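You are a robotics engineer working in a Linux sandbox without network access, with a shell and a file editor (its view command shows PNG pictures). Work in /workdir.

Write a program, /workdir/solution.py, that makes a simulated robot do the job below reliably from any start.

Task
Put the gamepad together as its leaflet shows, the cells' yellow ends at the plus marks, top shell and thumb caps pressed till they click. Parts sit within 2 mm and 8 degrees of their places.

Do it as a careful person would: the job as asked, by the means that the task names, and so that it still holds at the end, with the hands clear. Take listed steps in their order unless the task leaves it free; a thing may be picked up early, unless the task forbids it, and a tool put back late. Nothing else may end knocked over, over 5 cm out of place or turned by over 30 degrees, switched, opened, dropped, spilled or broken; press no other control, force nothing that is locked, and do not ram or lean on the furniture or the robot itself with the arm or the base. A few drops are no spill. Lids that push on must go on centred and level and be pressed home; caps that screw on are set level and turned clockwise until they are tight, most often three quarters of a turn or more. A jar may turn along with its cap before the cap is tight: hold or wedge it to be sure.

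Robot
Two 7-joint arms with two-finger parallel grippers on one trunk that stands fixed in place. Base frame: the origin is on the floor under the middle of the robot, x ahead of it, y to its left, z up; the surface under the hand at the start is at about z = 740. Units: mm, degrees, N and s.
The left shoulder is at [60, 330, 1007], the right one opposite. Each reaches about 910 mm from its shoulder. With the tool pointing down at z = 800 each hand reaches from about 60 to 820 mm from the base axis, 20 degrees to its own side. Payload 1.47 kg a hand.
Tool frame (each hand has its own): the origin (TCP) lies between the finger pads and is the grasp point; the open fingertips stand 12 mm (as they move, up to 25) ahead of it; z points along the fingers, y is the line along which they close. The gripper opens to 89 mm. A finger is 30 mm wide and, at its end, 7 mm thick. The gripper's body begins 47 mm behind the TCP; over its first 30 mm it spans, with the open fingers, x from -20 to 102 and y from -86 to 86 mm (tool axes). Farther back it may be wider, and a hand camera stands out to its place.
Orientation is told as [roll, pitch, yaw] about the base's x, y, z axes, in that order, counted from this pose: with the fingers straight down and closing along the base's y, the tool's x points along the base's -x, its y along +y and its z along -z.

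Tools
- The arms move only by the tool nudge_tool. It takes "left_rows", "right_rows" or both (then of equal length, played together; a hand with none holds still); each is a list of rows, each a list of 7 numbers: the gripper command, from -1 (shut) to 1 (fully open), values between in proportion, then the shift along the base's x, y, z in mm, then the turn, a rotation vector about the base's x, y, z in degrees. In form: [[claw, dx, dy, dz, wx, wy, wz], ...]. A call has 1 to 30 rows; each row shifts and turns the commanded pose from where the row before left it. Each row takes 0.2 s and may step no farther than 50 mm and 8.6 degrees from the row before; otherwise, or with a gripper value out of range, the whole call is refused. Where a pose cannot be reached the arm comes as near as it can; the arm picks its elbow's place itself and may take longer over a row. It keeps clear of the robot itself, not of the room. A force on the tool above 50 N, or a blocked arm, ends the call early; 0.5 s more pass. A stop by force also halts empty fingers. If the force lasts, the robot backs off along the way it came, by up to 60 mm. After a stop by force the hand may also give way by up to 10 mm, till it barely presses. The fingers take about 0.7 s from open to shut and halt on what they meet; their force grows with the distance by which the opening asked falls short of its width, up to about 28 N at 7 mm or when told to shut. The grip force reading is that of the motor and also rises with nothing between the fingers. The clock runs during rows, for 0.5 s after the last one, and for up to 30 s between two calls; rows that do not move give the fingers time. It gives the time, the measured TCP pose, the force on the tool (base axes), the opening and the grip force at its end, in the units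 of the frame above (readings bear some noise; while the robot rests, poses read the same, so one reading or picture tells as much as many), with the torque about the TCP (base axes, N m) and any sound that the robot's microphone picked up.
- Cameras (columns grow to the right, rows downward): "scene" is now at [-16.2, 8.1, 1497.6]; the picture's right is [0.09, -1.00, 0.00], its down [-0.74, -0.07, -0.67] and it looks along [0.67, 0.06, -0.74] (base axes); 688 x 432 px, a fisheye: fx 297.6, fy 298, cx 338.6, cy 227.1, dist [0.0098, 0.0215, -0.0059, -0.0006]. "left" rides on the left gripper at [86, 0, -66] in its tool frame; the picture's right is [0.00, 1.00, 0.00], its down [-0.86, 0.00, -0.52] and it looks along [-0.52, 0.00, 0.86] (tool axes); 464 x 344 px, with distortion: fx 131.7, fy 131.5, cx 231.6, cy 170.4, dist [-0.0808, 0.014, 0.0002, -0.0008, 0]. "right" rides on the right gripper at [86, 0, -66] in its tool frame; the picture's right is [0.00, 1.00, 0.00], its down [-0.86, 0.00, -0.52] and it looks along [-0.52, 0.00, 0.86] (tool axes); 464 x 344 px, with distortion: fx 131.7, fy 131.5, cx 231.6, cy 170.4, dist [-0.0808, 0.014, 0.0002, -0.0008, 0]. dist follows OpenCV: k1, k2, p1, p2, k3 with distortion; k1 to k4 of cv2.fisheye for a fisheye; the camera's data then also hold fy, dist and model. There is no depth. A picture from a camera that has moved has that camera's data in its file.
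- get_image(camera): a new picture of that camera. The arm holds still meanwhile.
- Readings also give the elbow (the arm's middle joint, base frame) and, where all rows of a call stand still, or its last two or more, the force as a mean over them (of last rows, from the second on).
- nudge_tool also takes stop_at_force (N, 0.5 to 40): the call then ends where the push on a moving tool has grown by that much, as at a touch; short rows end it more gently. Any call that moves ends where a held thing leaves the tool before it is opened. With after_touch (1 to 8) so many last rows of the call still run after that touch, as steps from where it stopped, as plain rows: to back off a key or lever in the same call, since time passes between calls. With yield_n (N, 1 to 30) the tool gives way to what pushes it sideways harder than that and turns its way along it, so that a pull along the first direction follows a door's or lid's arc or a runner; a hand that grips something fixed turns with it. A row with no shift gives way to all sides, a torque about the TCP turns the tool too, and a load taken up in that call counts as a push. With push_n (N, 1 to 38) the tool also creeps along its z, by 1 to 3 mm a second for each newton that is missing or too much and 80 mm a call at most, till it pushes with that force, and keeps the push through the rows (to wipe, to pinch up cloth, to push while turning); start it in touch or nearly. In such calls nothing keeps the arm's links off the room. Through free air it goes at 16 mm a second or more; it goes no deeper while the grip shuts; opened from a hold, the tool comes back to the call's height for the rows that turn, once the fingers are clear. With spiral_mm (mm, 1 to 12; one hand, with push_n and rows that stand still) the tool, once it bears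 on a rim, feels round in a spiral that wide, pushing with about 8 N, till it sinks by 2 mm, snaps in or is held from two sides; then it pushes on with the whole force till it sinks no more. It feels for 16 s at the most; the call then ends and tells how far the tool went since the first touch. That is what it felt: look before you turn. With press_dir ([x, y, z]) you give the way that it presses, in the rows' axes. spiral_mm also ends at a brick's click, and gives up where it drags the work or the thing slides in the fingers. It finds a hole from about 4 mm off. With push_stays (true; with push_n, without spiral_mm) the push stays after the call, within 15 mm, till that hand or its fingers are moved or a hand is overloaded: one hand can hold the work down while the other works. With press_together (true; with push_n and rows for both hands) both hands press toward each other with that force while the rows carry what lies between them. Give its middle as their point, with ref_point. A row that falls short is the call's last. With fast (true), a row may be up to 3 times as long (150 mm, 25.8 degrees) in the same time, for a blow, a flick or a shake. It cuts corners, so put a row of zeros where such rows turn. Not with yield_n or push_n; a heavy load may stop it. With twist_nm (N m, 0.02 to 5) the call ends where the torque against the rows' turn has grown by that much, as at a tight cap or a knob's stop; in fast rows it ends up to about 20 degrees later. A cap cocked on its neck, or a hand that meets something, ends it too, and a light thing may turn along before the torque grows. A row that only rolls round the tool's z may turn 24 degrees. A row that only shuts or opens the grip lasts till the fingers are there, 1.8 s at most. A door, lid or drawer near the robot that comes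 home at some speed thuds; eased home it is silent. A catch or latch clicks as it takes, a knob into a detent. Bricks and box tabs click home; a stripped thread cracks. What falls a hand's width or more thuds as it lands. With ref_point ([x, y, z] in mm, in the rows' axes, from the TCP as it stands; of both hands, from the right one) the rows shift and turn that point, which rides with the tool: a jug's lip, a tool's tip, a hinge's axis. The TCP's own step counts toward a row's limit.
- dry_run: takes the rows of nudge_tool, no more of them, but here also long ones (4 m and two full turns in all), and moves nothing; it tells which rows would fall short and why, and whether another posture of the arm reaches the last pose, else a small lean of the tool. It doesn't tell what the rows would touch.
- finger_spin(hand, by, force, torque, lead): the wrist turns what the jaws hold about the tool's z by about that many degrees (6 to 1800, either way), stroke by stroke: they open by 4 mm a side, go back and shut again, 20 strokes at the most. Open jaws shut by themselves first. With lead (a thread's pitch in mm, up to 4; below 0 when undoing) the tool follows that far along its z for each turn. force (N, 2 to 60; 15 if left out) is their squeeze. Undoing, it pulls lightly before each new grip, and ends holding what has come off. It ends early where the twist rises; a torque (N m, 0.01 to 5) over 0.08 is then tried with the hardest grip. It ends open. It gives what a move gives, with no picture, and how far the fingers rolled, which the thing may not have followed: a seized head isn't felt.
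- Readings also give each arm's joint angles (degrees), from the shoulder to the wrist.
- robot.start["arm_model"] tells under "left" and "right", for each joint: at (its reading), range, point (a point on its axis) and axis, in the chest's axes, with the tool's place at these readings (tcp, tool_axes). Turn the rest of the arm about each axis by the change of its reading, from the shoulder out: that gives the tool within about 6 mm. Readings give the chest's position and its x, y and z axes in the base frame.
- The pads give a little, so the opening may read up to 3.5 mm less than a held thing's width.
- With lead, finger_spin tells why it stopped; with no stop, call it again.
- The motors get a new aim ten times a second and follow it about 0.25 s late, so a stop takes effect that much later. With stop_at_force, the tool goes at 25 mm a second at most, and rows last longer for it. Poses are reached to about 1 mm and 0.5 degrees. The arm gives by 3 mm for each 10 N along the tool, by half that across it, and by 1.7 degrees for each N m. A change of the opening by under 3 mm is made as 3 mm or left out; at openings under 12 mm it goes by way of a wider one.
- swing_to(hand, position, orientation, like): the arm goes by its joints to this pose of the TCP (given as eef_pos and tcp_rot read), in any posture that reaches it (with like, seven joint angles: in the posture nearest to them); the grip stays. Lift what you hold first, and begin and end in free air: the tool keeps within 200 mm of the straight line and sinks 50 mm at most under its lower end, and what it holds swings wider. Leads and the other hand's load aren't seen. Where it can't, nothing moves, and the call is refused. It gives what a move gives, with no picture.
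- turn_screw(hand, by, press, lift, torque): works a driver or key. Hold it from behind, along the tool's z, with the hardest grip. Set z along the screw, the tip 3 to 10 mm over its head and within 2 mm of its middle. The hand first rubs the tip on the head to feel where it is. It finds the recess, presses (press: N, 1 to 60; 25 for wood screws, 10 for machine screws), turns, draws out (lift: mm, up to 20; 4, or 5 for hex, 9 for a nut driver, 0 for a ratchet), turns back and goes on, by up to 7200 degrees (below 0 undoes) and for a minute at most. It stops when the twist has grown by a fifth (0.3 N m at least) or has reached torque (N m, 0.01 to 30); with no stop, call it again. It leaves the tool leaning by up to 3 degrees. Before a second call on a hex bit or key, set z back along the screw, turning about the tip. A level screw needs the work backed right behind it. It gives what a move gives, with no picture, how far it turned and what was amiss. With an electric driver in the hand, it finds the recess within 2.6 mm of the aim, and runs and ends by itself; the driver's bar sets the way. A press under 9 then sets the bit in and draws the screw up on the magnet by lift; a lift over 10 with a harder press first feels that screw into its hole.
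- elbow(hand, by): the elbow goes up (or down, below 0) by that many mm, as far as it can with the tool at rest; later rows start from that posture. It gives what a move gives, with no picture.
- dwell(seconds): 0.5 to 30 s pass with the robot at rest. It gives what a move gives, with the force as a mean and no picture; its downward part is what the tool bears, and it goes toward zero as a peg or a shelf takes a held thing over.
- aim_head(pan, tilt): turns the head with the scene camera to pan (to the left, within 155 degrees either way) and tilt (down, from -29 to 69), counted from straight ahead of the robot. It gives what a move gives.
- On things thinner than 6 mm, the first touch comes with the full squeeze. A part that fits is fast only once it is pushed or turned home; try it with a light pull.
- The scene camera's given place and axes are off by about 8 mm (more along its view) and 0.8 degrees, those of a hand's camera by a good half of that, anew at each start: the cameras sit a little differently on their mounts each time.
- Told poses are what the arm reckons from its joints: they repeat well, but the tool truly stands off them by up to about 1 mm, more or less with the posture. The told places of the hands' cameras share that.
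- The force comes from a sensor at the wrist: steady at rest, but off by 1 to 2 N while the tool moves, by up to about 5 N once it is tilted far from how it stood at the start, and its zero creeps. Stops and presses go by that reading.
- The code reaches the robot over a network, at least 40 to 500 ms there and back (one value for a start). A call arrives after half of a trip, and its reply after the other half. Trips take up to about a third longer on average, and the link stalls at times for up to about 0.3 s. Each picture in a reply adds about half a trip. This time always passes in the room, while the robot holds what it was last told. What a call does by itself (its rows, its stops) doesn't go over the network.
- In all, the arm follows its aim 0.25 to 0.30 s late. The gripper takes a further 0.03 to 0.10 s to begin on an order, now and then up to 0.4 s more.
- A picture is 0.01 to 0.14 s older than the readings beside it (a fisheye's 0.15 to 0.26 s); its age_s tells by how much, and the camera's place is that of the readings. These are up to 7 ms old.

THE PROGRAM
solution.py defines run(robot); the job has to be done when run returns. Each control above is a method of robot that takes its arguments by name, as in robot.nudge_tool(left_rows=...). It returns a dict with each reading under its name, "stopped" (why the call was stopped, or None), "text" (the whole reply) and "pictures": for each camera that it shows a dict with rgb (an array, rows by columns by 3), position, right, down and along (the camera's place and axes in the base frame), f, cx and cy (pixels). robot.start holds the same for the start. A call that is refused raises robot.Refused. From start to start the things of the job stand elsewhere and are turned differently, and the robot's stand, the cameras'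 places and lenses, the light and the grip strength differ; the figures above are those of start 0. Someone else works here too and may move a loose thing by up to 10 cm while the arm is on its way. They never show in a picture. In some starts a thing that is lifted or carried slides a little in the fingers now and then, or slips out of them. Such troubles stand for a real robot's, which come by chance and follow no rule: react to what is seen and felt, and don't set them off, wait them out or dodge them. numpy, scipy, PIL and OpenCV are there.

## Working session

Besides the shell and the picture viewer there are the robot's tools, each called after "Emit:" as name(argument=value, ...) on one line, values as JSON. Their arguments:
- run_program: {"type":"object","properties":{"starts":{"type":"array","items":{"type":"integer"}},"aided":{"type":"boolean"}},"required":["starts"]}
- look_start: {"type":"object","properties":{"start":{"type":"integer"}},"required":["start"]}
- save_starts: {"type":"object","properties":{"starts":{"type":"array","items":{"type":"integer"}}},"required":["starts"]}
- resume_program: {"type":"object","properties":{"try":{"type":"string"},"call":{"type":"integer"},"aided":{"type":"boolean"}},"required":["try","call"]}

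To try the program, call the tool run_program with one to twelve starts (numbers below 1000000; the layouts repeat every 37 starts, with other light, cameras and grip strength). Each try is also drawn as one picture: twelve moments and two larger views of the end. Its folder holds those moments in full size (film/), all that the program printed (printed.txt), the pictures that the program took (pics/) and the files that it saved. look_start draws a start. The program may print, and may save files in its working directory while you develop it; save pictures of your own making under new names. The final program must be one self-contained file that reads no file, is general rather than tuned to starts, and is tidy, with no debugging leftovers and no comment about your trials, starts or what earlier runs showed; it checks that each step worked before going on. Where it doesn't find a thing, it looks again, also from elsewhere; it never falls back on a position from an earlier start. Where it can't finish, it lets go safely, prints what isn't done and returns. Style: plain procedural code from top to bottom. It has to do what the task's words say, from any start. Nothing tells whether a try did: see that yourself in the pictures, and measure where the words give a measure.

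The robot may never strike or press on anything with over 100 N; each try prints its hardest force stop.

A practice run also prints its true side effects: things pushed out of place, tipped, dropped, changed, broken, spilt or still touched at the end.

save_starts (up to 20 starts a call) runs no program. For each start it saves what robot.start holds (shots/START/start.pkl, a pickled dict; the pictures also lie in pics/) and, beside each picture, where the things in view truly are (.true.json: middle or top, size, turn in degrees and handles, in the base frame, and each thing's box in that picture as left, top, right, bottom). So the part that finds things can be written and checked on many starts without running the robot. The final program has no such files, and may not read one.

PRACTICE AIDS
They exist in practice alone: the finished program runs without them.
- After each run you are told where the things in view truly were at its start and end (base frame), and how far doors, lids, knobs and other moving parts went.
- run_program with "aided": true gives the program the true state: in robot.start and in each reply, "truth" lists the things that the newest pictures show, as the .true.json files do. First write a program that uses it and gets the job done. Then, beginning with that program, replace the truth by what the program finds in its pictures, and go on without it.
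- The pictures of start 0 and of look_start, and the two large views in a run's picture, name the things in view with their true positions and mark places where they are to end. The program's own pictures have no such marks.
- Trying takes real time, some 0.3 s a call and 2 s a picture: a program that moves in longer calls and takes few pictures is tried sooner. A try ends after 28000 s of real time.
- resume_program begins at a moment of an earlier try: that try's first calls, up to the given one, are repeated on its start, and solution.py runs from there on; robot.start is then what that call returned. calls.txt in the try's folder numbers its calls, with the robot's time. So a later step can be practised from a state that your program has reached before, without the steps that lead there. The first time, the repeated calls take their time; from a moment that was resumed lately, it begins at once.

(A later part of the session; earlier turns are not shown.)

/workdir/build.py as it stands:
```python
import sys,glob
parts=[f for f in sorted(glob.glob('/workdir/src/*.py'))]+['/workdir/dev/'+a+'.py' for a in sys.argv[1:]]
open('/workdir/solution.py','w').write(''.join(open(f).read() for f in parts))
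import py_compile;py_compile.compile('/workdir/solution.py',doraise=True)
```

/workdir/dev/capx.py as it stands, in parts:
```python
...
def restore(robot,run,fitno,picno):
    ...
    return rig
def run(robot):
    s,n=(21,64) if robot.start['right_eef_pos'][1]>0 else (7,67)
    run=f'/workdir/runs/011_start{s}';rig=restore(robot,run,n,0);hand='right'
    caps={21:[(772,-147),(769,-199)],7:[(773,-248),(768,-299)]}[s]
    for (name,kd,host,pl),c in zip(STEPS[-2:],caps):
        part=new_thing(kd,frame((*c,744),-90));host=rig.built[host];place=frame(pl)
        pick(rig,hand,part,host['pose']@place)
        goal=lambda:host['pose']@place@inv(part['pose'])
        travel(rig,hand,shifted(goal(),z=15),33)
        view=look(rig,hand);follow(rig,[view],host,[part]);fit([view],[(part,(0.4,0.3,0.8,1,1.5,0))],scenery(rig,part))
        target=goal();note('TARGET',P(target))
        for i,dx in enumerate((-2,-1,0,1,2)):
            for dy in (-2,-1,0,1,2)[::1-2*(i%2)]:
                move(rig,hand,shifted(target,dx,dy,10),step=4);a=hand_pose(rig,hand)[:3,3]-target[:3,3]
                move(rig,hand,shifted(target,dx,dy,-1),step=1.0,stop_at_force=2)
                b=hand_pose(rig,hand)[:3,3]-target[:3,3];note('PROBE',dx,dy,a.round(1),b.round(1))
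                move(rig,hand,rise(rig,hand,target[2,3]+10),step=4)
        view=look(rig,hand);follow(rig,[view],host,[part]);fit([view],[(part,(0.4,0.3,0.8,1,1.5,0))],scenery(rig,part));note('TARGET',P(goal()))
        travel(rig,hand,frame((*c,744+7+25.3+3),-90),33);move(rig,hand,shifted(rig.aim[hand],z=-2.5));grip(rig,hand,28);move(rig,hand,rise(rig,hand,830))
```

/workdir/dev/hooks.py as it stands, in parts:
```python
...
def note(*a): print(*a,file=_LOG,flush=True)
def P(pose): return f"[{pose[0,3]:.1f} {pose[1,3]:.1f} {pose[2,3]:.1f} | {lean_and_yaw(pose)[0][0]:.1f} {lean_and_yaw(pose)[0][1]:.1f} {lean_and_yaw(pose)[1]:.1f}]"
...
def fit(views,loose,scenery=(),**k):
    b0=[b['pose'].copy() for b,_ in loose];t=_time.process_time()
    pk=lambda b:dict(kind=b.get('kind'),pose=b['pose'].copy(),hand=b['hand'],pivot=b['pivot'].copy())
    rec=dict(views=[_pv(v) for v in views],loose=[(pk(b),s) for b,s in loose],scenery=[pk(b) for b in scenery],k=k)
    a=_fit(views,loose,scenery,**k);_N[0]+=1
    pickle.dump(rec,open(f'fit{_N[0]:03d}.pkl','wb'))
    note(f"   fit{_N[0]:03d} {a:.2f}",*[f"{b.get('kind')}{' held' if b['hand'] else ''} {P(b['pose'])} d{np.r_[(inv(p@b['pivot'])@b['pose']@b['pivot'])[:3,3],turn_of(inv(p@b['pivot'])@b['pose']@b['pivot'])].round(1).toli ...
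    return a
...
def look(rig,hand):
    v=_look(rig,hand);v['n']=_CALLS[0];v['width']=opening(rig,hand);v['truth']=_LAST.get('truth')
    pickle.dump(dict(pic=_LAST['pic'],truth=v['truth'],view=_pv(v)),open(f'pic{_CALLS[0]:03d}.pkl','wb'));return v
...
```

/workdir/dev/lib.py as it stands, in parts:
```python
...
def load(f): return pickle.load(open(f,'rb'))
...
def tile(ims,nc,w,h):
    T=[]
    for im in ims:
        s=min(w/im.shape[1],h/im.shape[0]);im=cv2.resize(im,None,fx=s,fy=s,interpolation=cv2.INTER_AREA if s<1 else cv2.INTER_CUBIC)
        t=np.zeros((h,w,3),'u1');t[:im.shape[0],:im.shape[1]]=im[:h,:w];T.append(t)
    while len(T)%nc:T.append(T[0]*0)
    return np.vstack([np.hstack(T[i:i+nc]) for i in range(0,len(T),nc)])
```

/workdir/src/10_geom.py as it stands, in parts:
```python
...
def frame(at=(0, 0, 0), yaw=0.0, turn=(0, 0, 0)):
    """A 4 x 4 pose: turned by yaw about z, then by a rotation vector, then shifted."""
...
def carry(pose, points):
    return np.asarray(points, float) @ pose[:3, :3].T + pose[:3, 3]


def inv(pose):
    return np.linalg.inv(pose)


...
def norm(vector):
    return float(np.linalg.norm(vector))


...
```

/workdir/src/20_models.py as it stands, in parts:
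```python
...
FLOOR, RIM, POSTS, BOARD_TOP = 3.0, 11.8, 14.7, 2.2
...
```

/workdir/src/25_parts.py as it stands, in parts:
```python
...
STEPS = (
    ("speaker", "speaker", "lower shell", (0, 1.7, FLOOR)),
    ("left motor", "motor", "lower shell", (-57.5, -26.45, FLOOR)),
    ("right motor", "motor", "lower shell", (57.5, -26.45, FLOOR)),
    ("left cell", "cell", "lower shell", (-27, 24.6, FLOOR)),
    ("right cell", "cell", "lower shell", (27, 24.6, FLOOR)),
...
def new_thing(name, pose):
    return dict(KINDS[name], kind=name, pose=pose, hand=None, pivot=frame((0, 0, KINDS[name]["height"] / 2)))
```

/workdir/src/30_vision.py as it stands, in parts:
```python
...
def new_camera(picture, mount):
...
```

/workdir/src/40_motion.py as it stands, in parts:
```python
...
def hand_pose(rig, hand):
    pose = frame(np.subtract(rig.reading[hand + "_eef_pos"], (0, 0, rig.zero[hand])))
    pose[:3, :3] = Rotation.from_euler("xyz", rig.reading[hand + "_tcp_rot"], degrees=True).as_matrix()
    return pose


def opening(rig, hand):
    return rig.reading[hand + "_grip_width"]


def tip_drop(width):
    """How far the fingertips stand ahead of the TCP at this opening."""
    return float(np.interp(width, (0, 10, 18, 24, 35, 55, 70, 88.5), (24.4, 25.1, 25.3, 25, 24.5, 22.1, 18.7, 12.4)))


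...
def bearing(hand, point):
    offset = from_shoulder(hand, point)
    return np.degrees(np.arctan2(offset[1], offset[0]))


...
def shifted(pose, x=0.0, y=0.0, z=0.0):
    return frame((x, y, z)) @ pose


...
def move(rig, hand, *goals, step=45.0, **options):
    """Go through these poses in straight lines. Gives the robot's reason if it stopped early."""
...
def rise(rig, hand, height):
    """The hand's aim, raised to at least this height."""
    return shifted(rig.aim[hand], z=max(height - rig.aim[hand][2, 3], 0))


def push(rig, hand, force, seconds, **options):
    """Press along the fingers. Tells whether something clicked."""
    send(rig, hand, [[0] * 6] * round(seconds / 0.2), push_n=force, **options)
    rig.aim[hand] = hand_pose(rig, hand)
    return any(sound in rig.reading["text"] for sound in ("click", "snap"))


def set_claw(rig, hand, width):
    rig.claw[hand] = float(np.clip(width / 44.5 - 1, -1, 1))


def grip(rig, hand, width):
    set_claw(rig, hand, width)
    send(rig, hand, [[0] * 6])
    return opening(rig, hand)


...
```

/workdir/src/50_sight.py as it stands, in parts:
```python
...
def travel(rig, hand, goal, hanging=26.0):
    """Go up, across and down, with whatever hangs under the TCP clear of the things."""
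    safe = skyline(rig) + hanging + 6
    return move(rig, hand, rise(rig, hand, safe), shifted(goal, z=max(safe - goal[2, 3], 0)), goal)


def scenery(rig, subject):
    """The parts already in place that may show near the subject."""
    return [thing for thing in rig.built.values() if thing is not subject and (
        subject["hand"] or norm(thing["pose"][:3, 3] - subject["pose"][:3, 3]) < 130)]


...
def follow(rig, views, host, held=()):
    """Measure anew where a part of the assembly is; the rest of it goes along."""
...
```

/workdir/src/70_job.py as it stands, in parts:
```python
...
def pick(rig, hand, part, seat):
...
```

```bash
cd /workdir && grep -E "PROBE|TARGET|left the|held|top shell" runs/012_start21/log.txt | sed 's/PROBE//; s/  */ /g' | cut -c1-150 | paste - - 
```

```text
 fit003 0.77 top shell [630.7 29.9 760.7 | -0.2 -0.1 -89.6] d[-0.2, -0.0, 0.9, 0.1, -0.2, 0.6]	 fit004 0.58 thumb cap held [-0.5 0.7 -33.5 | 3.4 0.4 -179.7] d[0.0, 0.2, 0.2, 0.2, 0.4, -0.0]
TARGET [633.6 50.3 814.8 | 0.4 -3.4 90.1]	 -2 -2 [-2.1 -1.5 10.7] [-1.8 -1.6 7.4]
 -2 -1 [-1.8 -1.5 10.7] [-1.5 -1.2 7.3]	 -2 0 [-2.7 -0. 9.7] [-2.3 -0. 7.5]
 -2 1 [-2.1 1.1 9.6] [-1.9 1. 7.6]	 -2 2 [-2.8 2.3 9.4] [-2.3 2.7 7.3]
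 -1 2 [-0.8 1. 10.3] [-0.6 1. 7.5]	 -1 1 [-1.7 1.7 11. ] [-1.5 1.1 7.5]
 -1 0 [-0.8 0.3 10.3] [-0.6 0.4 7.5]	 -1 -1 [-1.5 -1.9 10.6] [-1.2 -1.3 7.4]
 -1 -2 [-1.8 -2.2 10.4] [-1.2 -2.2 7.4]	 0 -2 [ 0.1 -2.3 9.6] [ 0.4 -1.9 7.6]
 0 -1 [-0.5 -0.4 9.5] [-0.4 -0.5 7.4]	 0 0 [ 0. -0.5 10.6] [ 0. -0.6 7.6]
 0 1 [-0.9 1.3 9.6] [-0.6 0.8 7.6]	 0 2 [-0.1 2.2 9.4] [0.2 2.2 7.6]
 1 2 [1.2 2.2 9.6] [1.4 2.4 7.6]	 1 1 [ 0.2 0.6 10.5] [0.8 0.6 7.6]
 1 0 [0.9 0.5 9.4] [1.1 0.8 7.3]	 1 -1 [ 0.7 -1.2 10. ] [ 1.1 -1.1 7.6]
 1 -2 [ 0.7 -2. 9.6] [ 1. -2.1 7.4]	 2 -2 [ 2. -2.3 9.6] [ 2. -2.4 7.5]
 2 -1 [ 1.5 -0.7 9.6] [ 1.8 -0.9 7.6]	 2 0 [1.8 0.3 9.4] [2. 0.2 7.5]
 2 1 [2.5 1.1 9.6] [1.5 0.9 7.8]	 2 2 [2.5 2.2 9.8] [2.7 2.4 7.7]
 fit005 0.75 top shell [630.8 29.7 760.8 | -0.2 -0.1 -89.5] d[0.1, 0.1, 1.0, 0.1, -0.2, 0.1]	 fit006 0.56 thumb cap held [-0.5 0.7 -33.5 | 3.5 0.3 -179.7] d[-0.1, -0.0, 0.0, 0.1, -0.1, -0.0]
TARGET [633.6 50.3 814.8 | 0.3 -3.5 90.2]	 fit009 0.82 top shell [630.7 30.7 760.6 | 0.0 -0.1 -89.3] d[-0.9, -0.1, 0.8, 0.1, 0.0, 0.2]
 fit010 0.00 thumb cap held [0.3 -0.0 -32.3 | -0.2 0.2 0.1] d[0.0, 0.0, 0.0, -0.0, 0.0, -0.0]	TARGET [635.1 13.3 813.6 | -0.2 -0.2 -89.4]
 -2 -2 [-1.6 -1.4 10.4] [-1.7 -1.9 -0.8]	 -2 -1 [-1.8 -0.8 9.8] [-1.8 -0.7 -0.9]
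 -2 0 [-1.8 0.3 10. ] [-1.5 0.2 -1. ]	 -2 1 [-1.9 1. 9.9] [-1.7 1.2 -0.8]
 -2 2 [-1.7 2. 10.1] [-1.9 2.2 -0.9]	 -1 2 [-1.1 1.7 10.1] [-0.8 1.9 -1.2]
 -1 1 [-1.1 0.7 10.3] [-1. 0.7 -0.8]	 -1 0 [-1.6 0.3 10.4] [-1.4 0.5 -0.5]
 -1 -1 [-1.5 -1. 10.3] [-0.8 -0.8 -1.1]	 -1 -2 [-1.1 -1.9 10.4] [-1.1 -1.9 -0.1]
 0 -2 [-0.3 -2.4 9.8] [ 0.1 -2.2 -0.6]	 0 -1 [-0.1 -1.8 10.2] [ 0.4 -1.5 -0.7]
 0 0 [ 0.2 0.5 10.3] [-0.1 0.2 -1.3]	 0 1 [-0.3 0.7 9.9] [-0.3 0.9 -0.7]
 0 2 [ 0. 1.8 10. ] [-0.1 1.8 -1.2]	 1 2 [1.1 1.4 9.5] [ 1. 1.6 -0.5]
 1 1 [1. 0.8 9.6] [ 1. 1. -1.3]	 1 0 [ 0.6 -0.4 9.9] [ 0.7 0.2 -1.2]
 1 -1 [ 1. -0.6 9.9] [ 0.9 -0.5 -0.4]	 1 -2 [ 1.5 -1.8 9.7] [ 1.1 -1.8 -1.5]
 2 -2 [ 2. -2.1 10. ] [ 1.8 -1.9 -0.5]	 2 -1 [ 1.9 -1. 9.7] [ 1.7 -1.2 -0.8]
 2 0 [ 2.3 -0.2 9.7] [ 2.3 -0.1 -0.9]	 2 1 [2.4 0.9 9.7] [ 2. 0.9 -1.1]
 2 2 [ 1.4 2.2 10.3] [ 1.3 2.1 -0.6]	 fit011 0.84 top shell [631.0 30.9 760.7 | 0.0 -0.1 -89.4] d[-0.2, 0.3, 0.9, 0.1, 0.0, -0.0]
 fit012 0.00 thumb cap held [0.3 -0.0 -32.3 | -0.2 0.2 0.1] d[-0.0, 0.0, 0.0, -0.0, 0.0, -0.0]	TARGET [635.4 13.5 813.6 | -0.2 -0.2 -89.5]
```

```bash
cd /workdir/dev && export OMP_NUM_THREADS=1 && grep -vE "PROBE|stop_at_force': 2" ../runs/012_start21/log.txt | cut -c1-170 | grep -v "top shell"; python3 - <<'E'
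from lib import *
for f in sorted(glob.glob('../runs/012_start21/pic*.pkl')):
    d=load(f);print(f[-7:-4],[(t['centre'],t['yaw'],t['tilt']) for t in d['truth'] if 'cap' in t['name']])
ims=[]
for r,n in (('011_start21',-1),('011_start21',-2),('011_start21',-3),('011_start21',-6),('011_start7',-1),('011_start7',-2),('011_start7',-3),('011_start7',-6)):
    d=load(sorted(glob.glob(f'../runs/{r}/pic[0-9]*.pkl'))[n])
    ims.append(cv2.resize(d['pic']['rgb'][100:220,172:292,::-1],None,fx=4,fy=4,interpolation=cv2.INTER_CUBIC))
cv2.imwrite('a.png',tile(ims,4,400,400))
E
```

```text
   fit001 0.89 thumb cap [771.7 -147.4 744.0 | 0.0 0.0 -90.0] d[0.4, -0.3, 0.0, 0.0, 0.0, 0.0]
   fit002 0.79 thumb cap [771.7 -147.5 744.7 | 0.0 0.0 -90.0] d[0.1, -0.1, 0.7, 0.0, 0.0, 0.0]
  c5 [770.3 -147.1 778.4 | -0.0 -3.2 89.7] F[0.0, 0.1, 0.3] w28.1 {'stop_at_force': 5} 
  c6 [770.4 -147.1 778.4 | -0.0 -3.2 89.7] F[0.6, 0.1, 0.4] w18.0  
   fit004 0.58 thumb cap held [-0.5 0.7 -33.5 | 3.4 0.4 -179.7] d[0.0, 0.2, 0.2, 0.2, 0.4, -0.0]
TARGET [633.6 50.3 814.8 | 0.4 -3.4 90.1]
   fit006 0.56 thumb cap held [-0.5 0.7 -33.5 | 3.5 0.3 -179.7] d[-0.1, -0.0, 0.0, 0.1, -0.1, -0.0]
TARGET [633.6 50.3 814.8 | 0.3 -3.5 90.2]
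  c88 [753.0 -123.5 824.8 | -0.1 -0.5 -112.6] F[0.7, 0.2, 0.3] w27.6  
   fit007 0.90 thumb cap [769.1 -199.6 744.0 | 0.0 0.0 -90.0] d[0.6, 0.1, 0.0, 0.0, 0.0, 0.0]
   fit008 0.48 thumb cap [769.2 -199.6 744.5 | 0.0 0.0 -90.0] d[-0.0, 0.1, 0.5, 0.0, 0.0, 0.0]
  c94 [769.3 -199.2 776.6 | -0.2 -0.1 -90.0] F[0.3, -0.5, 0.1] w27.6 {'stop_at_force': 5} 
  c95 [769.4 -199.2 776.8 | -0.2 -0.2 -90.1] F[0.1, -0.2, -0.2] w0.0  
   fit010 0.00 thumb cap held [0.3 -0.0 -32.3 | -0.2 0.2 0.1] d[0.0, 0.0, 0.0, -0.0, 0.0, -0.0]
TARGET [635.1 13.3 813.6 | -0.2 -0.2 -89.4]
   fit012 0.00 thumb cap held [0.3 -0.0 -32.3 | -0.2 0.2 0.1] d[-0.0, 0.0, 0.0, -0.0, 0.0, -0.0]
TARGET [635.4 13.5 813.6 | -0.2 -0.2 -89.5]
  c177 [768.8 -199.0 777.3 | 0.1 0.2 -89.8] F[0.5, 0.0, 0.1] w28.1  
002 [([772.0, -147.0, 751.0], -93.0, 0), ([769.0, -199.0, 751.0], -93.0, 0)]
004 [([772.0, -147.0, 751.0], -93.0, 0), ([769.0, -199.0, 751.0], -93.0, 0)]
009 [([635.0, 51.0, 803.0], -93.0, 0), ([769.0, -199.0, 751.0], -93.0, 0)]
085 [([638.0, 52.0, 797.0], -93.0, 1), ([769.0, -199.0, 751.0], -93.0, 0)]
091 [([733.0, -152.0, 751.0], 84.0, 0), ([769.0, -199.0, 751.0], -93.0, 0)]
093 [([733.0, -152.0, 751.0], 84.0, 0), ([729.0, -178.0, 751.0], -71.0, 0)]
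098 [([733.0, -152.0, 751.0], 84.0, 0), ([729.0, -178.0, 751.0], -71.0, 0)]
174 [([733.0, -152.0, 751.0], 84.0, 0), ([729.0, -178.0, 751.0], -71.0, 0)]
```

View /workdir/dev/a.png

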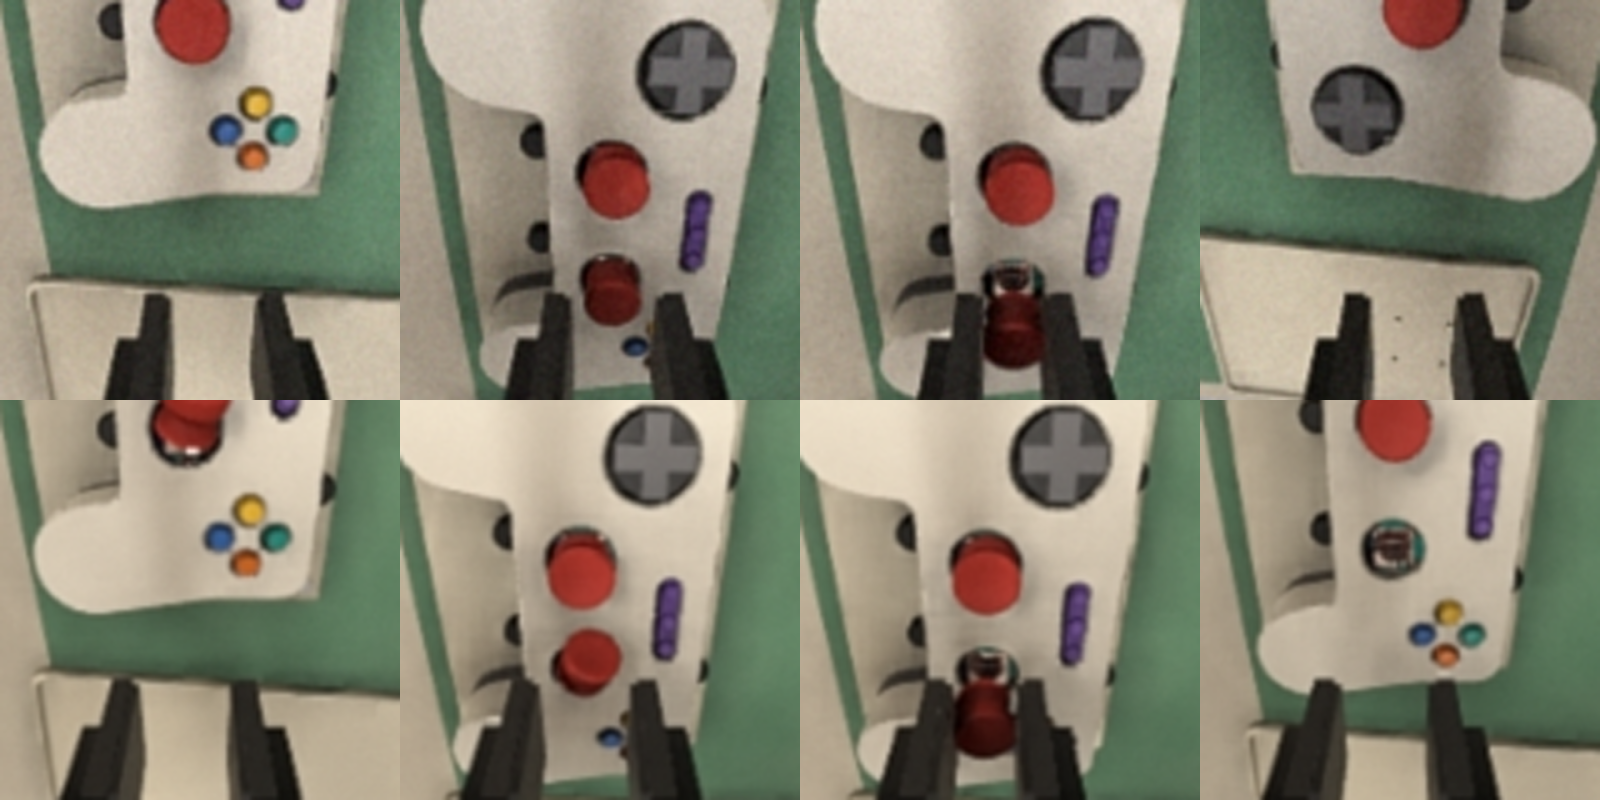

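```bash
cd /workdir && python3 - <<'E'
s=open('dev/capx.py').read()
a=s.index("    for (name,kd,host,pl),c in zip")
s=s[:a]+'''    name,kd,host,pl=STEPS[-1];c=caps[1]
    for k in range(3):
        part=new_thing(kd,frame((*c,744),-93));hst=rig.built[host];place=frame(pl)
        pick(rig,hand,part,hst['pose']@place)
        if opening(rig,hand)>10: break
        grip(rig,hand,28);move(rig,hand,rise(rig,hand,850));v=look(rig,hand);c=min([t['centre'][:2] for t in v['truth'] if 'cap' in t['name']],key=lambda p:p[1])
    host=hst
    for yaw in (22,0,11,33,45):
        place=frame(pl,yaw)
        goal=lambda:host['pose']@place@inv(part['pose'])
        travel(rig,hand,shifted(goal(),z=15),20)
        view=look(rig,hand);follow(rig,[view],host,[part]);fit([view],[(part,(0.4,0.3,0.8,1,1.5,0))],scenery(rig,part))
        target=goal();note('TARGET',yaw,P(target),[(t['centre'],t['yaw'],t['tilt']) for t in view['truth'] if 'cap' in t['name'] or 'stick m' in t['name']])
        for dx,dy in [(0,0)]+[(0.8*np.cos(a),0.8*np.sin(a)) for a in np.radians(range(0,360,60))]+[(0,0)]:
            move(rig,hand,shifted(target,dx,dy,10),step=4)
            move(rig,hand,shifted(target,dx,dy,-1),step=1.0,stop_at_force=3)
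            b=hand_pose(rig,hand)[:3,3]-target[:3,3];note('PROBE',b.round(1))
            move(rig,hand,rise(rig,hand,target[2,3]+10),step=4)
'''
open('dev/capx.py','w').write(s)
E
python3 build.py hooks capx
```

```text
(no output)
```

Emit:
resume_program(try="011_start21", call=234, aided=true)

```text
start 21: the program ran to its end; ended at 519 s after 137 calls; force stops 0; side effects: gp cap1 is still touched; picture: runs/013_start21/film.png
truly, at the start (base frame, mm): rumble motor middle [723.0, 236.0, 754.0], turned -93.0 degrees; battery cell middle [654.0, 214.0, 749.0], turned -93.0 degrees; rumble motor middle [720.0, 184.0, 754.0], turned -93.0 degrees; battery cell middle [614.0, 217.0, 749.0], turned -93.0 degrees; speaker middle [687.0, 212.0, 749.0], turned -93.0 degrees; gamepad board middle [816.0, 181.0, 755.0], turned -82.0 degrees; plug-in stick module middle [708.0, -143.0, 756.0], turned -93.0 degrees; plug-in stick module middle [705.0, -197.0, 756.0], turned -93.0 degrees; direction pad middle [586.0, -137.0, 754.0], turned -93.0 degrees; button pad middle [583.0, -191.0, 755.0], turned -93.0 degrees; menu key strip middle [645.0, -167.0, 754.0], turned -93.0 degrees; top shell middle [775.0, -11.0, 751.0], turned -89.0 degrees; red thumb cap middle [772.0, -147.0, 751.0], turned -93.0 degrees; red thumb cap middle [769.0, -199.0, 751.0], turned -93.0 degrees; green plug middle [591.0, -275.0, 746.0], turned -180.0 degrees; yellow plug middle [634.0, -275.0, 746.0], turned -180.0 degrees
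truly, at the end (base frame, mm): gamepad board middle [647.0, 30.0, 766.0], turned -90.0 degrees; plug-in stick module middle [636.0, 50.0, 776.0], turned -90.0 degrees; plug-in stick module middle [636.0, 12.0, 776.0], turned -90.0 degrees; direction pad middle [655.0, 80.0, 775.0], turned -1.0 degrees; button pad middle [655.0, -18.0, 775.0], turned -89.0 degrees; menu key strip middle [663.0, 31.0, 774.0], turned -89.0 degrees; top shell middle [631.0, 30.0, 771.0], turned -90.0 degrees; red thumb cap middle [772.0, -147.0, 751.0], turned -93.0 degrees; red thumb cap middle [635.0, 13.0, 798.0], turned -44.0 degrees; lower shell middle [631.0, 30.0, 758.0], turned -90.0 degrees; keys tray middle [679.0, -168.0, 744.0], turned -93.0 degrees; inner parts tray middle [666.0, 213.0, 744.0], turned -93.0 degrees; board rest middle [815.0, 182.0, 746.0], turned -82.0 degrees; yellow plug middle [634.0, -275.0, 746.0], turned -180.0 degrees; red plug middle [677.0, -275.0, 746.0], turned -180.0 degrees; green plug middle [591.0, -275.0, 746.0], turned -180.0 degrees
```

```bash
cd /workdir && grep -E "PROBE|TARGET|left the|held" runs/013_start21/log.txt | sed 's/PROBE//; s/  */ /g' | cut -c1-250 | tr -d '\n' | sed 's/ fit/\nfit/g'
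```

```text
fit004 0.46 thumb cap held [0.3 0.1 -31.4 | 0.2 -0.8 0.1] d[0.1, 0.1, 0.9, 0.1, -0.9, -0.0]TARGET 22 [635.3 12.8 812.7 | 0.7 0.5 -67.4] [([635.0, 49.0, 776.0], -90.0, 0), ([636.0, 11.0, 776.0], -89.0, 0), ([636.0, 12.0, 805.0], -68.0, 1)] [0.3 0.2 6.6] [ 1.4 -0.8 6.7] [0.4 1.5 6.7] [-0.7 0.5 6.6] [-0.6 0.3 6.4] [-0.4 -0.9 6.6] [ 0.5 -0.8 1. ] [0.2 0.2 6.6]
fit006 0.45 thumb cap held [0.4 0.4 -31.2 | 0.4 -1.1 0.1] d[0.0, 0.2, 0.2, 0.2, -0.3, -0.0]TARGET 0 [635.3 12.7 812.5 | 1.1 0.4 -89.4] [([635.0, 50.0, 776.0], -90.0, 0), ([636.0, 12.0, 776.0], -90.0, 0), ([772.0, -147.0, 751.0], -93.0, 0), ([635.0, 13.0, 804.0], -89.0, 1)] [-0.1 -0.1 6.8] [0.7 0. 6.7] [0.4 0.7 7. ] [-0.2 0.3 7. ] [-0.6 0.1 6.8] [-0.9 -0.3 6.8] [ 1. -0.8 1.4] [0.2 0.2 6.9]
fit008 0.40 thumb cap held [0.4 0.3 -31.1 | 0.3 -1.5 0.1] d[-0.1, -0.1, 0.1, -0.1, -0.4, -0.0]TARGET 11 [635.7 12.7 812.4 | 1.4 0.6 -78.3] [([636.0, 50.0, 776.0], -90.0, 0), ([636.0, 12.0, 776.0], -90.0, 0), ([635.0, 13.0, 803.0], -79.0, 1)] [-0.3 0.1 6.9] [ 1. -0.3 6.9] [0.1 1. 6.9] [0.1 0.3 6.8] [-0.9 0.3 6.7] [-0.6 -0.7 6.8] [ 0.3 -0.9 1.4] [0.9 0.1 6.7]
fit010 0.39 thumb cap held [0.3 0.4 -31.3 | 0.6 -1.9 0.1] d[-0.1, 0.1, -0.1, 0.3, -0.4, 0.0]TARGET 33 [635.6 12.2 812.6 | 1.3 1.6 -56.3] [([636.0, 50.0, 776.0], -90.0, 0), ([636.0, 12.0, 776.0], -90.0, 0), ([772.0, -147.0, 751.0], -93.0, 0), ([635.0, 14.0, 804.0], -56.0, 2)] [-0.2 -0.3 6.6] [1.1 0.5 6.7] [0.4 0.9 6.6] [-0.4 0.9 6.6] [-0.3 -0.3 6.6] [-0.7 -1.2 6.4] [ 0.5 -0.7 6.5] [0. 0.5 6.4]
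fit012 0.47 thumb cap held [0.4 0.3 -30.8 | 0.6 -2.3 0.1] d[0.0, -0.1, 0.4, 0.0, -0.4, 0.0]TARGET 45 [636.1 12.6 812.1 | 1.2 2.1 -44.4] [([636.0, 50.0, 776.0], -90.0, 0), ([636.0, 12.0, 776.0], -90.0, 0), ([772.0, -147.0, 751.0], -93.0, 0), ([635.0, 13.0, 804.0], -44.0, 2)] [0.1 0.4 7.2] [ 0.9 -0.4 7. ] [0.4 1.3 7.3] [-0.5 0.6 7. ] [-1.1 -0.1 7. ] [ 0. -1. 6.9] [ 0.4 -0.4 7.2] [ 0.1 -0.4 6.7]
```

```bash
cd /workdir && python3 - <<'E'
s=open('dev/capx.py').read()
a=s.index("    for yaw in (22")
s=s[:a]+'''    for pl in (STEPS[-1][3],STEPS[-2][3]):
      for dx,dy in ((0,0),(-1,1),(1.5,1),(0,-2)):
        place=frame(pl)
        goal=lambda:host['pose']@place@inv(part['pose'])
        travel(rig,hand,shifted(goal(),z=15),20)
        view=look(rig,hand);follow(rig,[view],host,[part]);fit([view],[(part,(0.4,0.3,0.8,1,1.5,0))],scenery(rig,part))
        target=goal();note('TARGET',P(target),P(view['tool']),[(t['centre'],t['yaw'],t['tilt']) for t in view['truth'] if 'cap' in t['name'] or 'stick m' in t['name']])
        move(rig,hand,shifted(target,dx,dy,10),step=4)
        move(rig,hand,shifted(target,dx,dy,-1),step=1.0,stop_at_force=3)
        b=hand_pose(rig,hand)[:3,3]-target[:3,3];t0=rig.reading['time_s']
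        push(rig,hand,5,1.0,spiral_mm=3)
        note('PROBE',b.round(1),(hand_pose(rig,hand)[:3,3]-target[:3,3]).round(1),round(rig.reading['time_s']-t0,1),rig.reading['text'].split('time_s')[0][:300].replace('\\n',' '))
        look(rig,hand)
        move(rig,hand,rise(rig,hand,target[2,3]+10),step=4)
'''
open('dev/capx.py','w').write(s)
E
python3 build.py hooks capx
```

```text
(no output)
```

Emit:
resume_program(try="011_start21", call=234, aided=true)

```text
start 21: the program ran to its end; ended at 494 s after 63 calls; force stops 0; side effects: gp cap1 is still touched; picture: runs/014_start21/film.png
truly, at the start (base frame, mm): rumble motor middle [723.0, 236.0, 754.0], turned -93.0 degrees; battery cell middle [654.0, 214.0, 749.0], turned -93.0 degrees; rumble motor middle [720.0, 184.0, 754.0], turned -93.0 degrees; battery cell middle [614.0, 217.0, 749.0], turned -93.0 degrees; speaker middle [687.0, 212.0, 749.0], turned -93.0 degrees; gamepad board middle [816.0, 181.0, 755.0], turned -82.0 degrees; plug-in stick module middle [708.0, -143.0, 756.0], turned -93.0 degrees; plug-in stick module middle [705.0, -197.0, 756.0], turned -93.0 degrees; direction pad middle [586.0, -137.0, 754.0], turned -93.0 degrees; button pad middle [583.0, -191.0, 755.0], turned -93.0 degrees; menu key strip middle [645.0, -167.0, 754.0], turned -93.0 degrees; top shell middle [775.0, -11.0, 751.0], turned -89.0 degrees; red thumb cap middle [772.0, -147.0, 751.0], turned -93.0 degrees; red thumb cap middle [769.0, -199.0, 751.0], turned -93.0 degrees; green plug middle [591.0, -275.0, 746.0], turned -180.0 degrees; yellow plug middle [634.0, -275.0, 746.0], turned -180.0 degrees
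truly, at the end (base frame, mm): gamepad board middle [645.0, 31.0, 766.0], turned -90.0 degrees; plug-in stick module middle [634.0, 51.0, 776.0], turned -90.0 degrees; plug-in stick module middle [635.0, 12.0, 776.0], turned -90.0 degrees; direction pad middle [653.0, 80.0, 775.0], turned 0.0 degrees; button pad middle [654.0, -18.0, 775.0], turned -90.0 degrees; menu key strip middle [661.0, 31.0, 774.0], turned -90.0 degrees; top shell middle [630.0, 31.0, 772.0], turned -90.0 degrees; red thumb cap middle [633.0, 52.0, 798.0], turned -89.0 degrees; lower shell middle [630.0, 31.0, 758.0], turned -90.0 degrees; inner parts tray middle [666.0, 213.0, 744.0], turned -93.0 degrees; keys tray middle [679.0, -168.0, 744.0], turned -93.0 degrees; board rest middle [815.0, 182.0, 746.0], turned -82.0 degrees; leaflet middle [974.0, 60.0, 873.0], turned -89.0 degrees
```

```bash
cd /workdir && grep -E "PROBE|TARGET|left the|spiral" runs/014_start21/log.txt | sed 's/PROBE//; s/  */ /g; s/\.0,/,/g' | cut -c1-330
```

```text
TARGET [635.4 12.9 812.8 | 0.3 -0.1 -89.3] [634.6 11.8 828.4 | -0.0 -0.1 -90.2] [([635, 49, 776.0], -90, 0), ([636, 11, 776.0], -89, 0), ([772, -147, 751.0], -93, 0), ([635, 12, 804.0], -90, 0)]
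 c12 [633.9 9.8 814.0 | 0.7 -0.4 -89.5] F[0.2, 0.1, 1.1] w18.0 {'push_n': 5, 'spiral_mm': 3} stopped in row 5 (right hand): it sank and bears again, or is held from two sides; the commanded pose is now the measured one
 [0.1 0.5 6.8] [-1.5 -3.1 1.2] 4.6 
TARGET [634.5 12.3 812.8 | 0.7 -0.1 -89.4] [635.6 12.9 827.1 | 0.2 -0.3 -89.5] [([634, 48, 776.0], -90, 0), ([634, 10, 776.0], -90, 0), ([772, -147, 751.0], -93, 0), ([636, 13, 803.0], -89, 0)]
 c19 [633.5 14.5 814.0 | 0.2 -0.1 -89.2] F[0.4, -0.9, 1.3] w18.0 {'push_n': 5, 'spiral_mm': 3} stopped in row 5 (right hand): it sank and bears again, or is held from two sides; the commanded pose is now the measured one
 [-0. 1.3 6.9] [-1. 2.2 1.2] 11.7 
TARGET [634.4 12.9 812.7 | 1.3 -0.3 -89.5] [634.1 12.2 827.8 | 0.7 -0.2 -89.2] [([634, 51, 776.0], -90, 0), ([634, 13, 776.0], -90, 0), ([772, -147, 751.0], -93, 0), ([634, 13, 803.0], -89, 0)]
 c26 [640.1 15.9 819.5 | 1.6 -0.4 -89.6] F[0.6, 1.6, 4.7] w18.0 {'push_n': 5, 'spiral_mm': 3} 
 [2.2 1.7 6.9] [5.7 3. 6.8] 17.3 
TARGET [634.6 13.1 812.7 | 1.1 -0.2 -89.6] [634.8 12.8 828.6 | 1.5 -0.4 -89.7] [([635, 50, 776.0], -90, 0), ([635, 12, 776.0], -90, 0), ([772, -147, 751.0], -93, 0), ([635, 14, 804.0], -90, 1)]
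 c33 [633.5 13.9 813.6 | 0.9 -0.5 -89.9] F[-1.2, -4, 6.8] w18.0 {'push_n': 5, 'spiral_mm': 3} 
 [ 0.7 -1.5 1.1] [-1.1 0.8 0.9] 17.0 
TARGET [635.7 49.8 812.7 | 1.5 -0.4 -91.4] [634.4 50.5 828.0 | 1.3 -0.2 -89.7] [([634, 51, 776.0], -90, 0), ([633, 12, 779.0], -90, 14), ([772, -147, 751.0], -93, 0), ([634, 51, 804.0], -90, 1)]
 c40 [630.8 47.6 814.3 | 2.0 -1.1 -91.2] F[1.7, 0.1, 1.4] w18.0 {'push_n': 5, 'spiral_mm': 3} stopped in row 5 (right hand): it sank and bears again, or is held from two sides; the commanded pose is now the measured one
 [-0.1 -0. 6.7] [-4.9 -2.2 1.6] 14.9 
TARGET [633.5 48.1 812.6 | 2.0 -0.4 -88.5] [635.5 50.0 827.6 | 1.5 -0.5 -91.2] [([634, 48, 776.0], -90, 0), ([634, 10, 776.0], -90, 0), ([772, -147, 751.0], -93, 0), ([636, 51, 803.0], -91, 1)]
 c47 [632.8 49.6 813.7 | 2.0 -0.4 -88.6] F[0.7, 0.5, 1.5] w18.0 {'push_n': 5, 'spiral_mm': 3} stopped in row 5 (right hand): it sank and bears again, or is held from two sides; the commanded pose is now the measured one
 [-0.6 1.3 6.7] [-0.7 1.5 1.1] 7.9 
TARGET [635.2 49.7 812.7 | 2.4 -0.5 -89.4] [633.8 48.0 827.6 | 2.0 -0.4 -88.6] [([634, 49, 776.0], -90, 0), ([634, 49, 803.0], -89, 0)]
 c54 [640.9 51.9 819.2 | 2.6 -0.4 -89.7] F[-1.4, 0.9, 5.5] w18.0 {'push_n': 5, 'spiral_mm': 3} 
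 [2.2 0.9 6.8] [5.7 2.2 6.5] 17.2 
TARGET [635.2 49.6 812.5 | 3.0 -0.5 -89.4] [635.7 49.9 827.9 | 2.4 -0.7 -89.2] [([636, 49, 776.0], -90, 0), ([635, 12, 776.0], -90, 0), ([636, 51, 804.0], -89, 1)]
 c61 [632.7 50.1 813.6 | 2.9 -0.6 -89.1] F[0.8, -0.2, 1.2] w18.0 {'push_n': 5, 'spiral_mm': 3} stopped in row 5 (right hand): it sank and bears again, or is held from two sides; the commanded pose is now the measured one
 [-0.1 -1.6 6.7] [-2.5 0.5 1.1] 9.0 
```

```bash
cd /workdir && python3 - <<'E'
s=open('dev/capx.py').read()
a=s.index("def run(robot)")
s=s[:a]+'''def run(robot):
    run='/workdir/runs/011_start2';rig=restore(robot,run,67,0);hand='right';rig.claw['right']=0.4
    top=rig.built['top shell'];set_claw(rig,hand,0)
    for x,y,k in ((0,16,0.4),(-34,12,0.4),(34,12,0.5),(0,-8,0.3),(0,39,0.4)):
        spot=frame(carry(top['pose'],(x,y,22+tip_drop(0))),-90 if x==0 else 180)
        travel(rig,hand,shifted(spot,z=8),10);move(rig,hand,shifted(spot,z=-8),step=1.0,stop_at_force=3)
        b=np.radians(bearing(hand,spot[:3,3]));d=np.array([-k*np.cos(b),-k*np.sin(b),-1]);d/=norm(d)
        for f in (12,22,34):
            if push(rig,hand,f,1.6,press_dir=d.tolist()): break
        move(rig,hand,shifted(spot,z=20));v=look(rig,hand)
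        note('T',[(t['centre'],t['yaw'],t['tilt'],t['foot_top_z']) for t in v['truth'] if 'shell' in t['name']])
'''
open('dev/topx.py','w').write(s)
E
python3 build.py hooks topx
```

```text
(no output)
```

Emit:
resume_program(try="011_start2", call=236, aided=true)

```text
start 2: the program ran to its end; ended at 459 s after 35 calls; force stops 0; side effects: gp menu is still touched; gp top is still touched; picture: runs/015_start2/film.png
truly, at the start (base frame, mm): rumble motor middle [618.0, 226.0, 754.0], turned -78.0 degrees; battery cell middle [556.0, 187.0, 749.0], turned -78.0 degrees; rumble motor middle [628.0, 176.0, 754.0], turned -78.0 degrees; battery cell middle [517.0, 178.0, 749.0], turned -78.0 degrees; speaker middle [590.0, 194.0, 749.0], turned -78.0 degrees; gamepad board middle [712.0, 176.0, 755.0], turned -90.0 degrees; plug-in stick module middle [645.0, -174.0, 756.0], turned -85.0 degrees; plug-in stick module middle [649.0, -228.0, 756.0], turned -85.0 degrees; direction pad middle [523.0, -184.0, 754.0], turned -85.0 degrees; button pad middle [527.0, -238.0, 755.0], turned -85.0 degrees; menu key strip middle [585.0, -206.0, 754.0], turned -85.0 degrees; top shell middle [673.0, -9.0, 751.0], turned -102.0 degrees; red thumb cap middle [709.0, -170.0, 751.0], turned -85.0 degrees; red thumb cap middle [713.0, -222.0, 751.0], turned -85.0 degrees; inner parts tray middle [568.0, 189.0, 744.0], turned -78.0 degrees; lower shell middle [530.0, -20.0, 758.0], turned -90.0 degrees
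truly, at the end (base frame, mm): rumble motor middle [505.0, 37.0, 761.0], turned -92.0 degrees; battery cell middle [556.0, 6.0, 756.0], turned -90.0 degrees; rumble motor middle [505.0, -78.0, 761.0], turned -83.0 degrees; battery cell middle [556.0, -48.0, 756.0], turned -90.0 degrees; speaker middle [533.0, -20.0, 756.0], turned -89.0 degrees; gamepad board middle [546.0, -22.0, 766.0], turned -91.0 degrees; plug-in stick module middle [536.0, -2.0, 776.0], turned -91.0 degrees; plug-in stick module middle [535.0, -41.0, 778.0], turned -83.0 degrees; direction pad middle [555.0, 28.0, 774.0], turned 0.0 degrees; button pad middle [555.0, -69.0, 777.0], turned -89.0 degrees; menu key strip middle [563.0, -22.0, 774.0], turned -91.0 degrees; top shell middle [531.0, -21.0, 773.0], turned -89.0 degrees; red thumb cap middle [709.0, -170.0, 751.0], turned -85.0 degrees; red thumb cap middle [713.0, -222.0, 751.0], turned -85.0 degrees; lower shell middle [531.0, -20.0, 758.0], turned -90.0 degrees; keys tray middle [619.0, -203.0, 744.0], turned -85.0 degrees
```

```bash
cd /workdir && sed "s/'press_dir.*}//; s/  */ /g; s/\.0,/,/g" runs/015_start2/log.txt | cut -c1-170
```

```text
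 c2 [547.4 -18.7 808.2 | -0.3 -0.0 -89.9] F[-0.3, -0.1, 1.3] w0.0 {'stop_at_force': 3} stopped in row 10 (right hand): touch
 c3 [547.2 -18.7 807.9 | -0.1 -0.6 -89.9] F[-0.6, -0.2, 12.9] w0.0 {'push_n': 12, 
 c4 [547.5 -19.1 807.1 | 0.3 -1.3 -89.9] F[0.3, -0.4, 24.0] w0.0 {'push_n': 22, 
 c5 [547.3 -19.2 806.9 | 0.4 -1.9 -89.9] F[-1.7, -1.4, 37.9] w0.0 {'push_n': 34, 
 c6 [541.3 -22.8 806.6 | -0.0 1.0 -90.0] F[4.1, 1.4, 10.0] w0.0 heard: snap 
T [([530, -20, 771.0], -89, 0, [760, 782.0]), ([530, -20, 758.0], -90, 0, [748, 768.0])]
 c8 [540.7 9.2 810.7 | 0.8 0.4 179.9] F[-1.8, -6.1, 10.0] w0.0 heard: pop 
 c9 [540.7 8.8 810.6 | 0.8 0.5 179.9] F[-0.7, -1.1, 1.8] w0.0 {'stop_at_force': 3} stopped in row 3 (right hand): touch
 c10 [540.7 8.8 810.6 | 1.3 0.1 179.9] F[-1.2, -1.2, 14.1] w0.0 {'push_n': 12, 
 c11 [540.6 8.8 810.4 | 1.7 -0.4 179.9] F[-1.4, -1.3, 23.9] w0.0 {'push_n': 22, 
 c12 [540.5 8.6 810.3 | 2.1 -0.7 179.9] F[-2.7, -2.1, 37.4] w0.0 {'push_n': 34, 
T [([532, -14, 775.0], -92, 5, [757, 794.0]), ([530, -19, 758.0], -91, 0, [748, 768.0])]
 c16 [536.7 -42.1 811.8 | 0.7 0.6 -178.9] F[-0.7, 0.7, 2.0] w0.0 {'stop_at_force': 3} stopped in row 4 (right hand): touch
 c17 [535.8 -41.1 810.9 | 1.2 -0.1 -178.9] F[0.1, 4.1, 12.4] w0.0 {'push_n': 12, 
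 c18 [535.0 -39.1 809.2 | 1.8 -0.7 -178.8] F[0.9, 8, 21.6] w0.0 {'push_n': 22, 
 c19 [534.7 -39.0 808.8 | 2.3 -1.4 -178.8] F[3.1, 9.5, 33.7] w0.0 {'push_n': 34, 
T [([531, -25, 776.0], -90, 2, [761, 791.0]), ([530, -21, 759.0], -90, 1, [748, 770.0])]
 c23 [524.6 -36.4 809.7 | -0.9 -2.4 -91.3] F[-0.9, -0.1, 2.4] w0.0 {'stop_at_force': 3} stopped in row 3 (right hand): touch
 c24 [525.3 -35.5 809.0 | -0.4 -3.1 -91.2] F[-3.3, -2.3, 17.4] w0.0 {'push_n': 12, 
 c25 [525.2 -35.5 808.9 | -0.3 -3.4 -91.2] F[-3.6, -2.7, 24.2] w0.0 {'push_n': 22, 
 c26 [525.0 -35.5 808.8 | -0.1 -3.8 -91.2] F[-6.9, -4.2, 37.8] w0.0 {'push_n': 34, 
T [([526, -16, 774.0], -90, 4, [760, 789.0]), ([530, -19, 758.0], -90, 0, [748, 768.0])]
 c30 [563.1 -14.3 808.8 | -0.1 1.0 -89.5] F[-0.7, -0.1, 0.9] w0.0 {'stop_at_force': 3} stopped in row 3 (right hand): touch
 c31 [563.0 -14.4 808.2 | 0.1 0.3 -89.5] F[-0.7, 0.4, 12.6] w0.0 {'push_n': 12, 
 c32 [562.8 -14.4 808.1 | 0.2 -0.2 -89.5] F[-1.5, 0.2, 24.1] w0.0 {'push_n': 22, 
 c33 [562.5 -14.5 808.0 | 0.3 -1.0 -89.5] F[-1.8, -0.5, 37.8] w0.0 {'push_n': 34, 
T [([531, -21, 773.0], -89, 1, [761, 785.0]), ([531, -20, 758.0], -90, 0, [748, 768.0])]
```

```bash
cd /workdir && python3 - <<'E'
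s=open('dev/capx.py').read()
a=s.index("def run(robot)")
s=s[:a]+'''def run(robot):
    run='/workdir/runs/011_start2';rig=restore(robot,run,64,0);hand='right';rig.claw['left']=-0.3
    note(list(rig.built))
    rig.camera['left']=new_camera(pickle.load(open(run+'/pic045.pkl','rb'))['pic'],pickle.load(open(run+'/fit005.pkl','rb'))['views'][0]['mount'])
    host=rig.built['lower shell'];place=frame((0,0,RIM))
    part=new_thing('top shell',frame((673,-9,740),-102))
    pick(rig,hand,part,host['pose']@place)
    goal=lambda:host['pose']@place@inv(part['pose'])
    travel(rig,hand,shifted(goal(),z=34),33)
    view=look(rig,hand);follow(rig,[view],host,[part]);fit([view],[(part,(0.4,0.3,0.8,1,1.5,2))],scenery(rig,part))
    target=goal();note('TARGET',P(target),P(view['tool']),[(t['centre'],t['yaw'],t['tilt']) for t in view['truth'] if 'shell' in t['name']])
    for dx,dy,w in [(0,0,0),(-1,0,0),(-2,0,0),(0,0,0),(1,0,0),(2,0,0),(0,0,0),(0,-1,0),(0,-2,0),(0,0,0),(0,1,0),(0,2,0),(0,0,0),(0,0,-.7),(0,0,-1.4),(0,0,-2.1),(0,0,0),(0,0,.7),(0,0,1.4),(0,0,0)]:
        t=shifted(target,dx,dy)@frame(yaw=w)
        move(rig,hand,shifted(t,z=7),step=4)
        move(rig,hand,shifted(t,z=-2),step=0.8,stop_at_force=4)
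        v=look(rig,hand)
        note('PROBE',(dx,dy,w),P(hand_pose(rig,hand)@part['pose']),[(t['centre'],t['yaw'],t['tilt'],t['foot_top_z']) for t in v['truth'] if 'shell' in t['name']])
        move(rig,hand,rise(rig,hand,target[2,3]+7),step=4)
    move(rig,hand,rise(rig,hand,900),frame((520,-80,960),-90))
    move(rig,hand,frame((520,-80,960),-90,(55,0,0)))
    move(rig,'left',frame((520,200,930),-90,(-55,0,0)))
    for y,z,r in((130,900,-65),(80,890,-75)):
        move(rig,'left',frame((520,y,z),-90,(r,0,0)));look(rig,'left')
'''
open('dev/topx.py','w').write(s)
E
grep -A12 "STEP top" runs/011_start2/log.txt | grep fit | cut -c1-150; python3 build.py hooks topx
```

```text
   fit060 0.90 top shell [673.8 -8.3 740.0 | 0.0 0.0 -101.6] d[-0.9, 0.6, -0.0, 0.0, 0.0, 0.4]
   fit061 0.89 top shell [673.7 -8.5 741.0 | 0.0 0.0 -101.6] d[0.3, 0.0, 1.0, 0.0, 0.0, 0.0]
   fit062 0.81 lower shell [530.8 -19.3 748.0 | -0.0 0.0 -89.6] d[0.1, -0.3, 0.0, -0.0, -0.0, 0.2]
   fit063 0.75 top shell held [0.4 -15.0 -30.6 | 0.6 -1.2 -0.4] d[0.6, -0.1, -1.8, 0.6, -1.1, -0.3]
   fit064 0.81 top shell [530.7 -19.1 763.0 | -0.7 0.2 -89.2] d[-0.8, -0.3, 1.5, -0.2, -0.6, 0.3]
```

```bash
cd /workdir && sed -i 's/restore(robot,run,64,0)/restore(robot,run,62,0)/' dev/topx.py && python3 build.py hooks topx
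```

```text
(no output)
```

Emit:
resume_program(try="011_start2", call=220, aided=true)

```text
start 2: the program ran to its end; ended at 523 s after 96 calls; force stops 0; side effects: gp top is still touched; picture: runs/016_start2/film.png
truly, at the start (base frame, mm): rumble motor middle [618.0, 226.0, 754.0], turned -78.0 degrees; battery cell middle [556.0, 187.0, 749.0], turned -78.0 degrees; rumble motor middle [628.0, 176.0, 754.0], turned -78.0 degrees; battery cell middle [517.0, 178.0, 749.0], turned -78.0 degrees; speaker middle [590.0, 194.0, 749.0], turned -78.0 degrees; gamepad board middle [712.0, 176.0, 755.0], turned -90.0 degrees; plug-in stick module middle [645.0, -174.0, 756.0], turned -85.0 degrees; plug-in stick module middle [649.0, -228.0, 756.0], turned -85.0 degrees; direction pad middle [523.0, -184.0, 754.0], turned -85.0 degrees; button pad middle [527.0, -238.0, 755.0], turned -85.0 degrees; menu key strip middle [585.0, -206.0, 754.0], turned -85.0 degrees; top shell middle [673.0, -9.0, 751.0], turned -102.0 degrees; red thumb cap middle [709.0, -170.0, 751.0], turned -85.0 degrees; red thumb cap middle [713.0, -222.0, 751.0], turned -85.0 degrees; inner parts tray middle [568.0, 189.0, 744.0], turned -78.0 degrees; lower shell middle [530.0, -20.0, 758.0], turned -90.0 degrees
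truly, at the end (base frame, mm): rumble motor middle [504.0, 38.0, 761.0], turned -91.0 degrees; rumble motor middle [505.0, -77.0, 761.0], turned -91.0 degrees; gamepad board middle [546.0, -20.0, 766.0], turned -89.0 degrees; plug-in stick module middle [536.0, 0.0, 776.0], turned -89.0 degrees; plug-in stick module middle [536.0, -38.0, 776.0], turned -90.0 degrees; direction pad middle [554.0, 30.0, 775.0], turned 0.0 degrees; button pad middle [555.0, -68.0, 775.0], turned -89.0 degrees; menu key strip middle [563.0, -19.0, 774.0], turned -89.0 degrees; top shell middle [505.0, -65.0, 950.0], turned -90.0 degrees; red thumb cap middle [709.0, -170.0, 751.0], turned -85.0 degrees; red thumb cap middle [713.0, -222.0, 751.0], turned -85.0 degrees; lower shell middle [531.0, -19.0, 758.0], turned -90.0 degrees; inner parts tray middle [568.0, 189.0, 744.0], turned -78.0 degrees; board rest middle [711.0, 177.0, 746.0], turned -90.0 degrees; keys tray middle [619.0, -203.0, 744.0], turned -85.0 degrees; leaflet middle [870.0, -33.0, 873.0], turned -89.0 degrees
```

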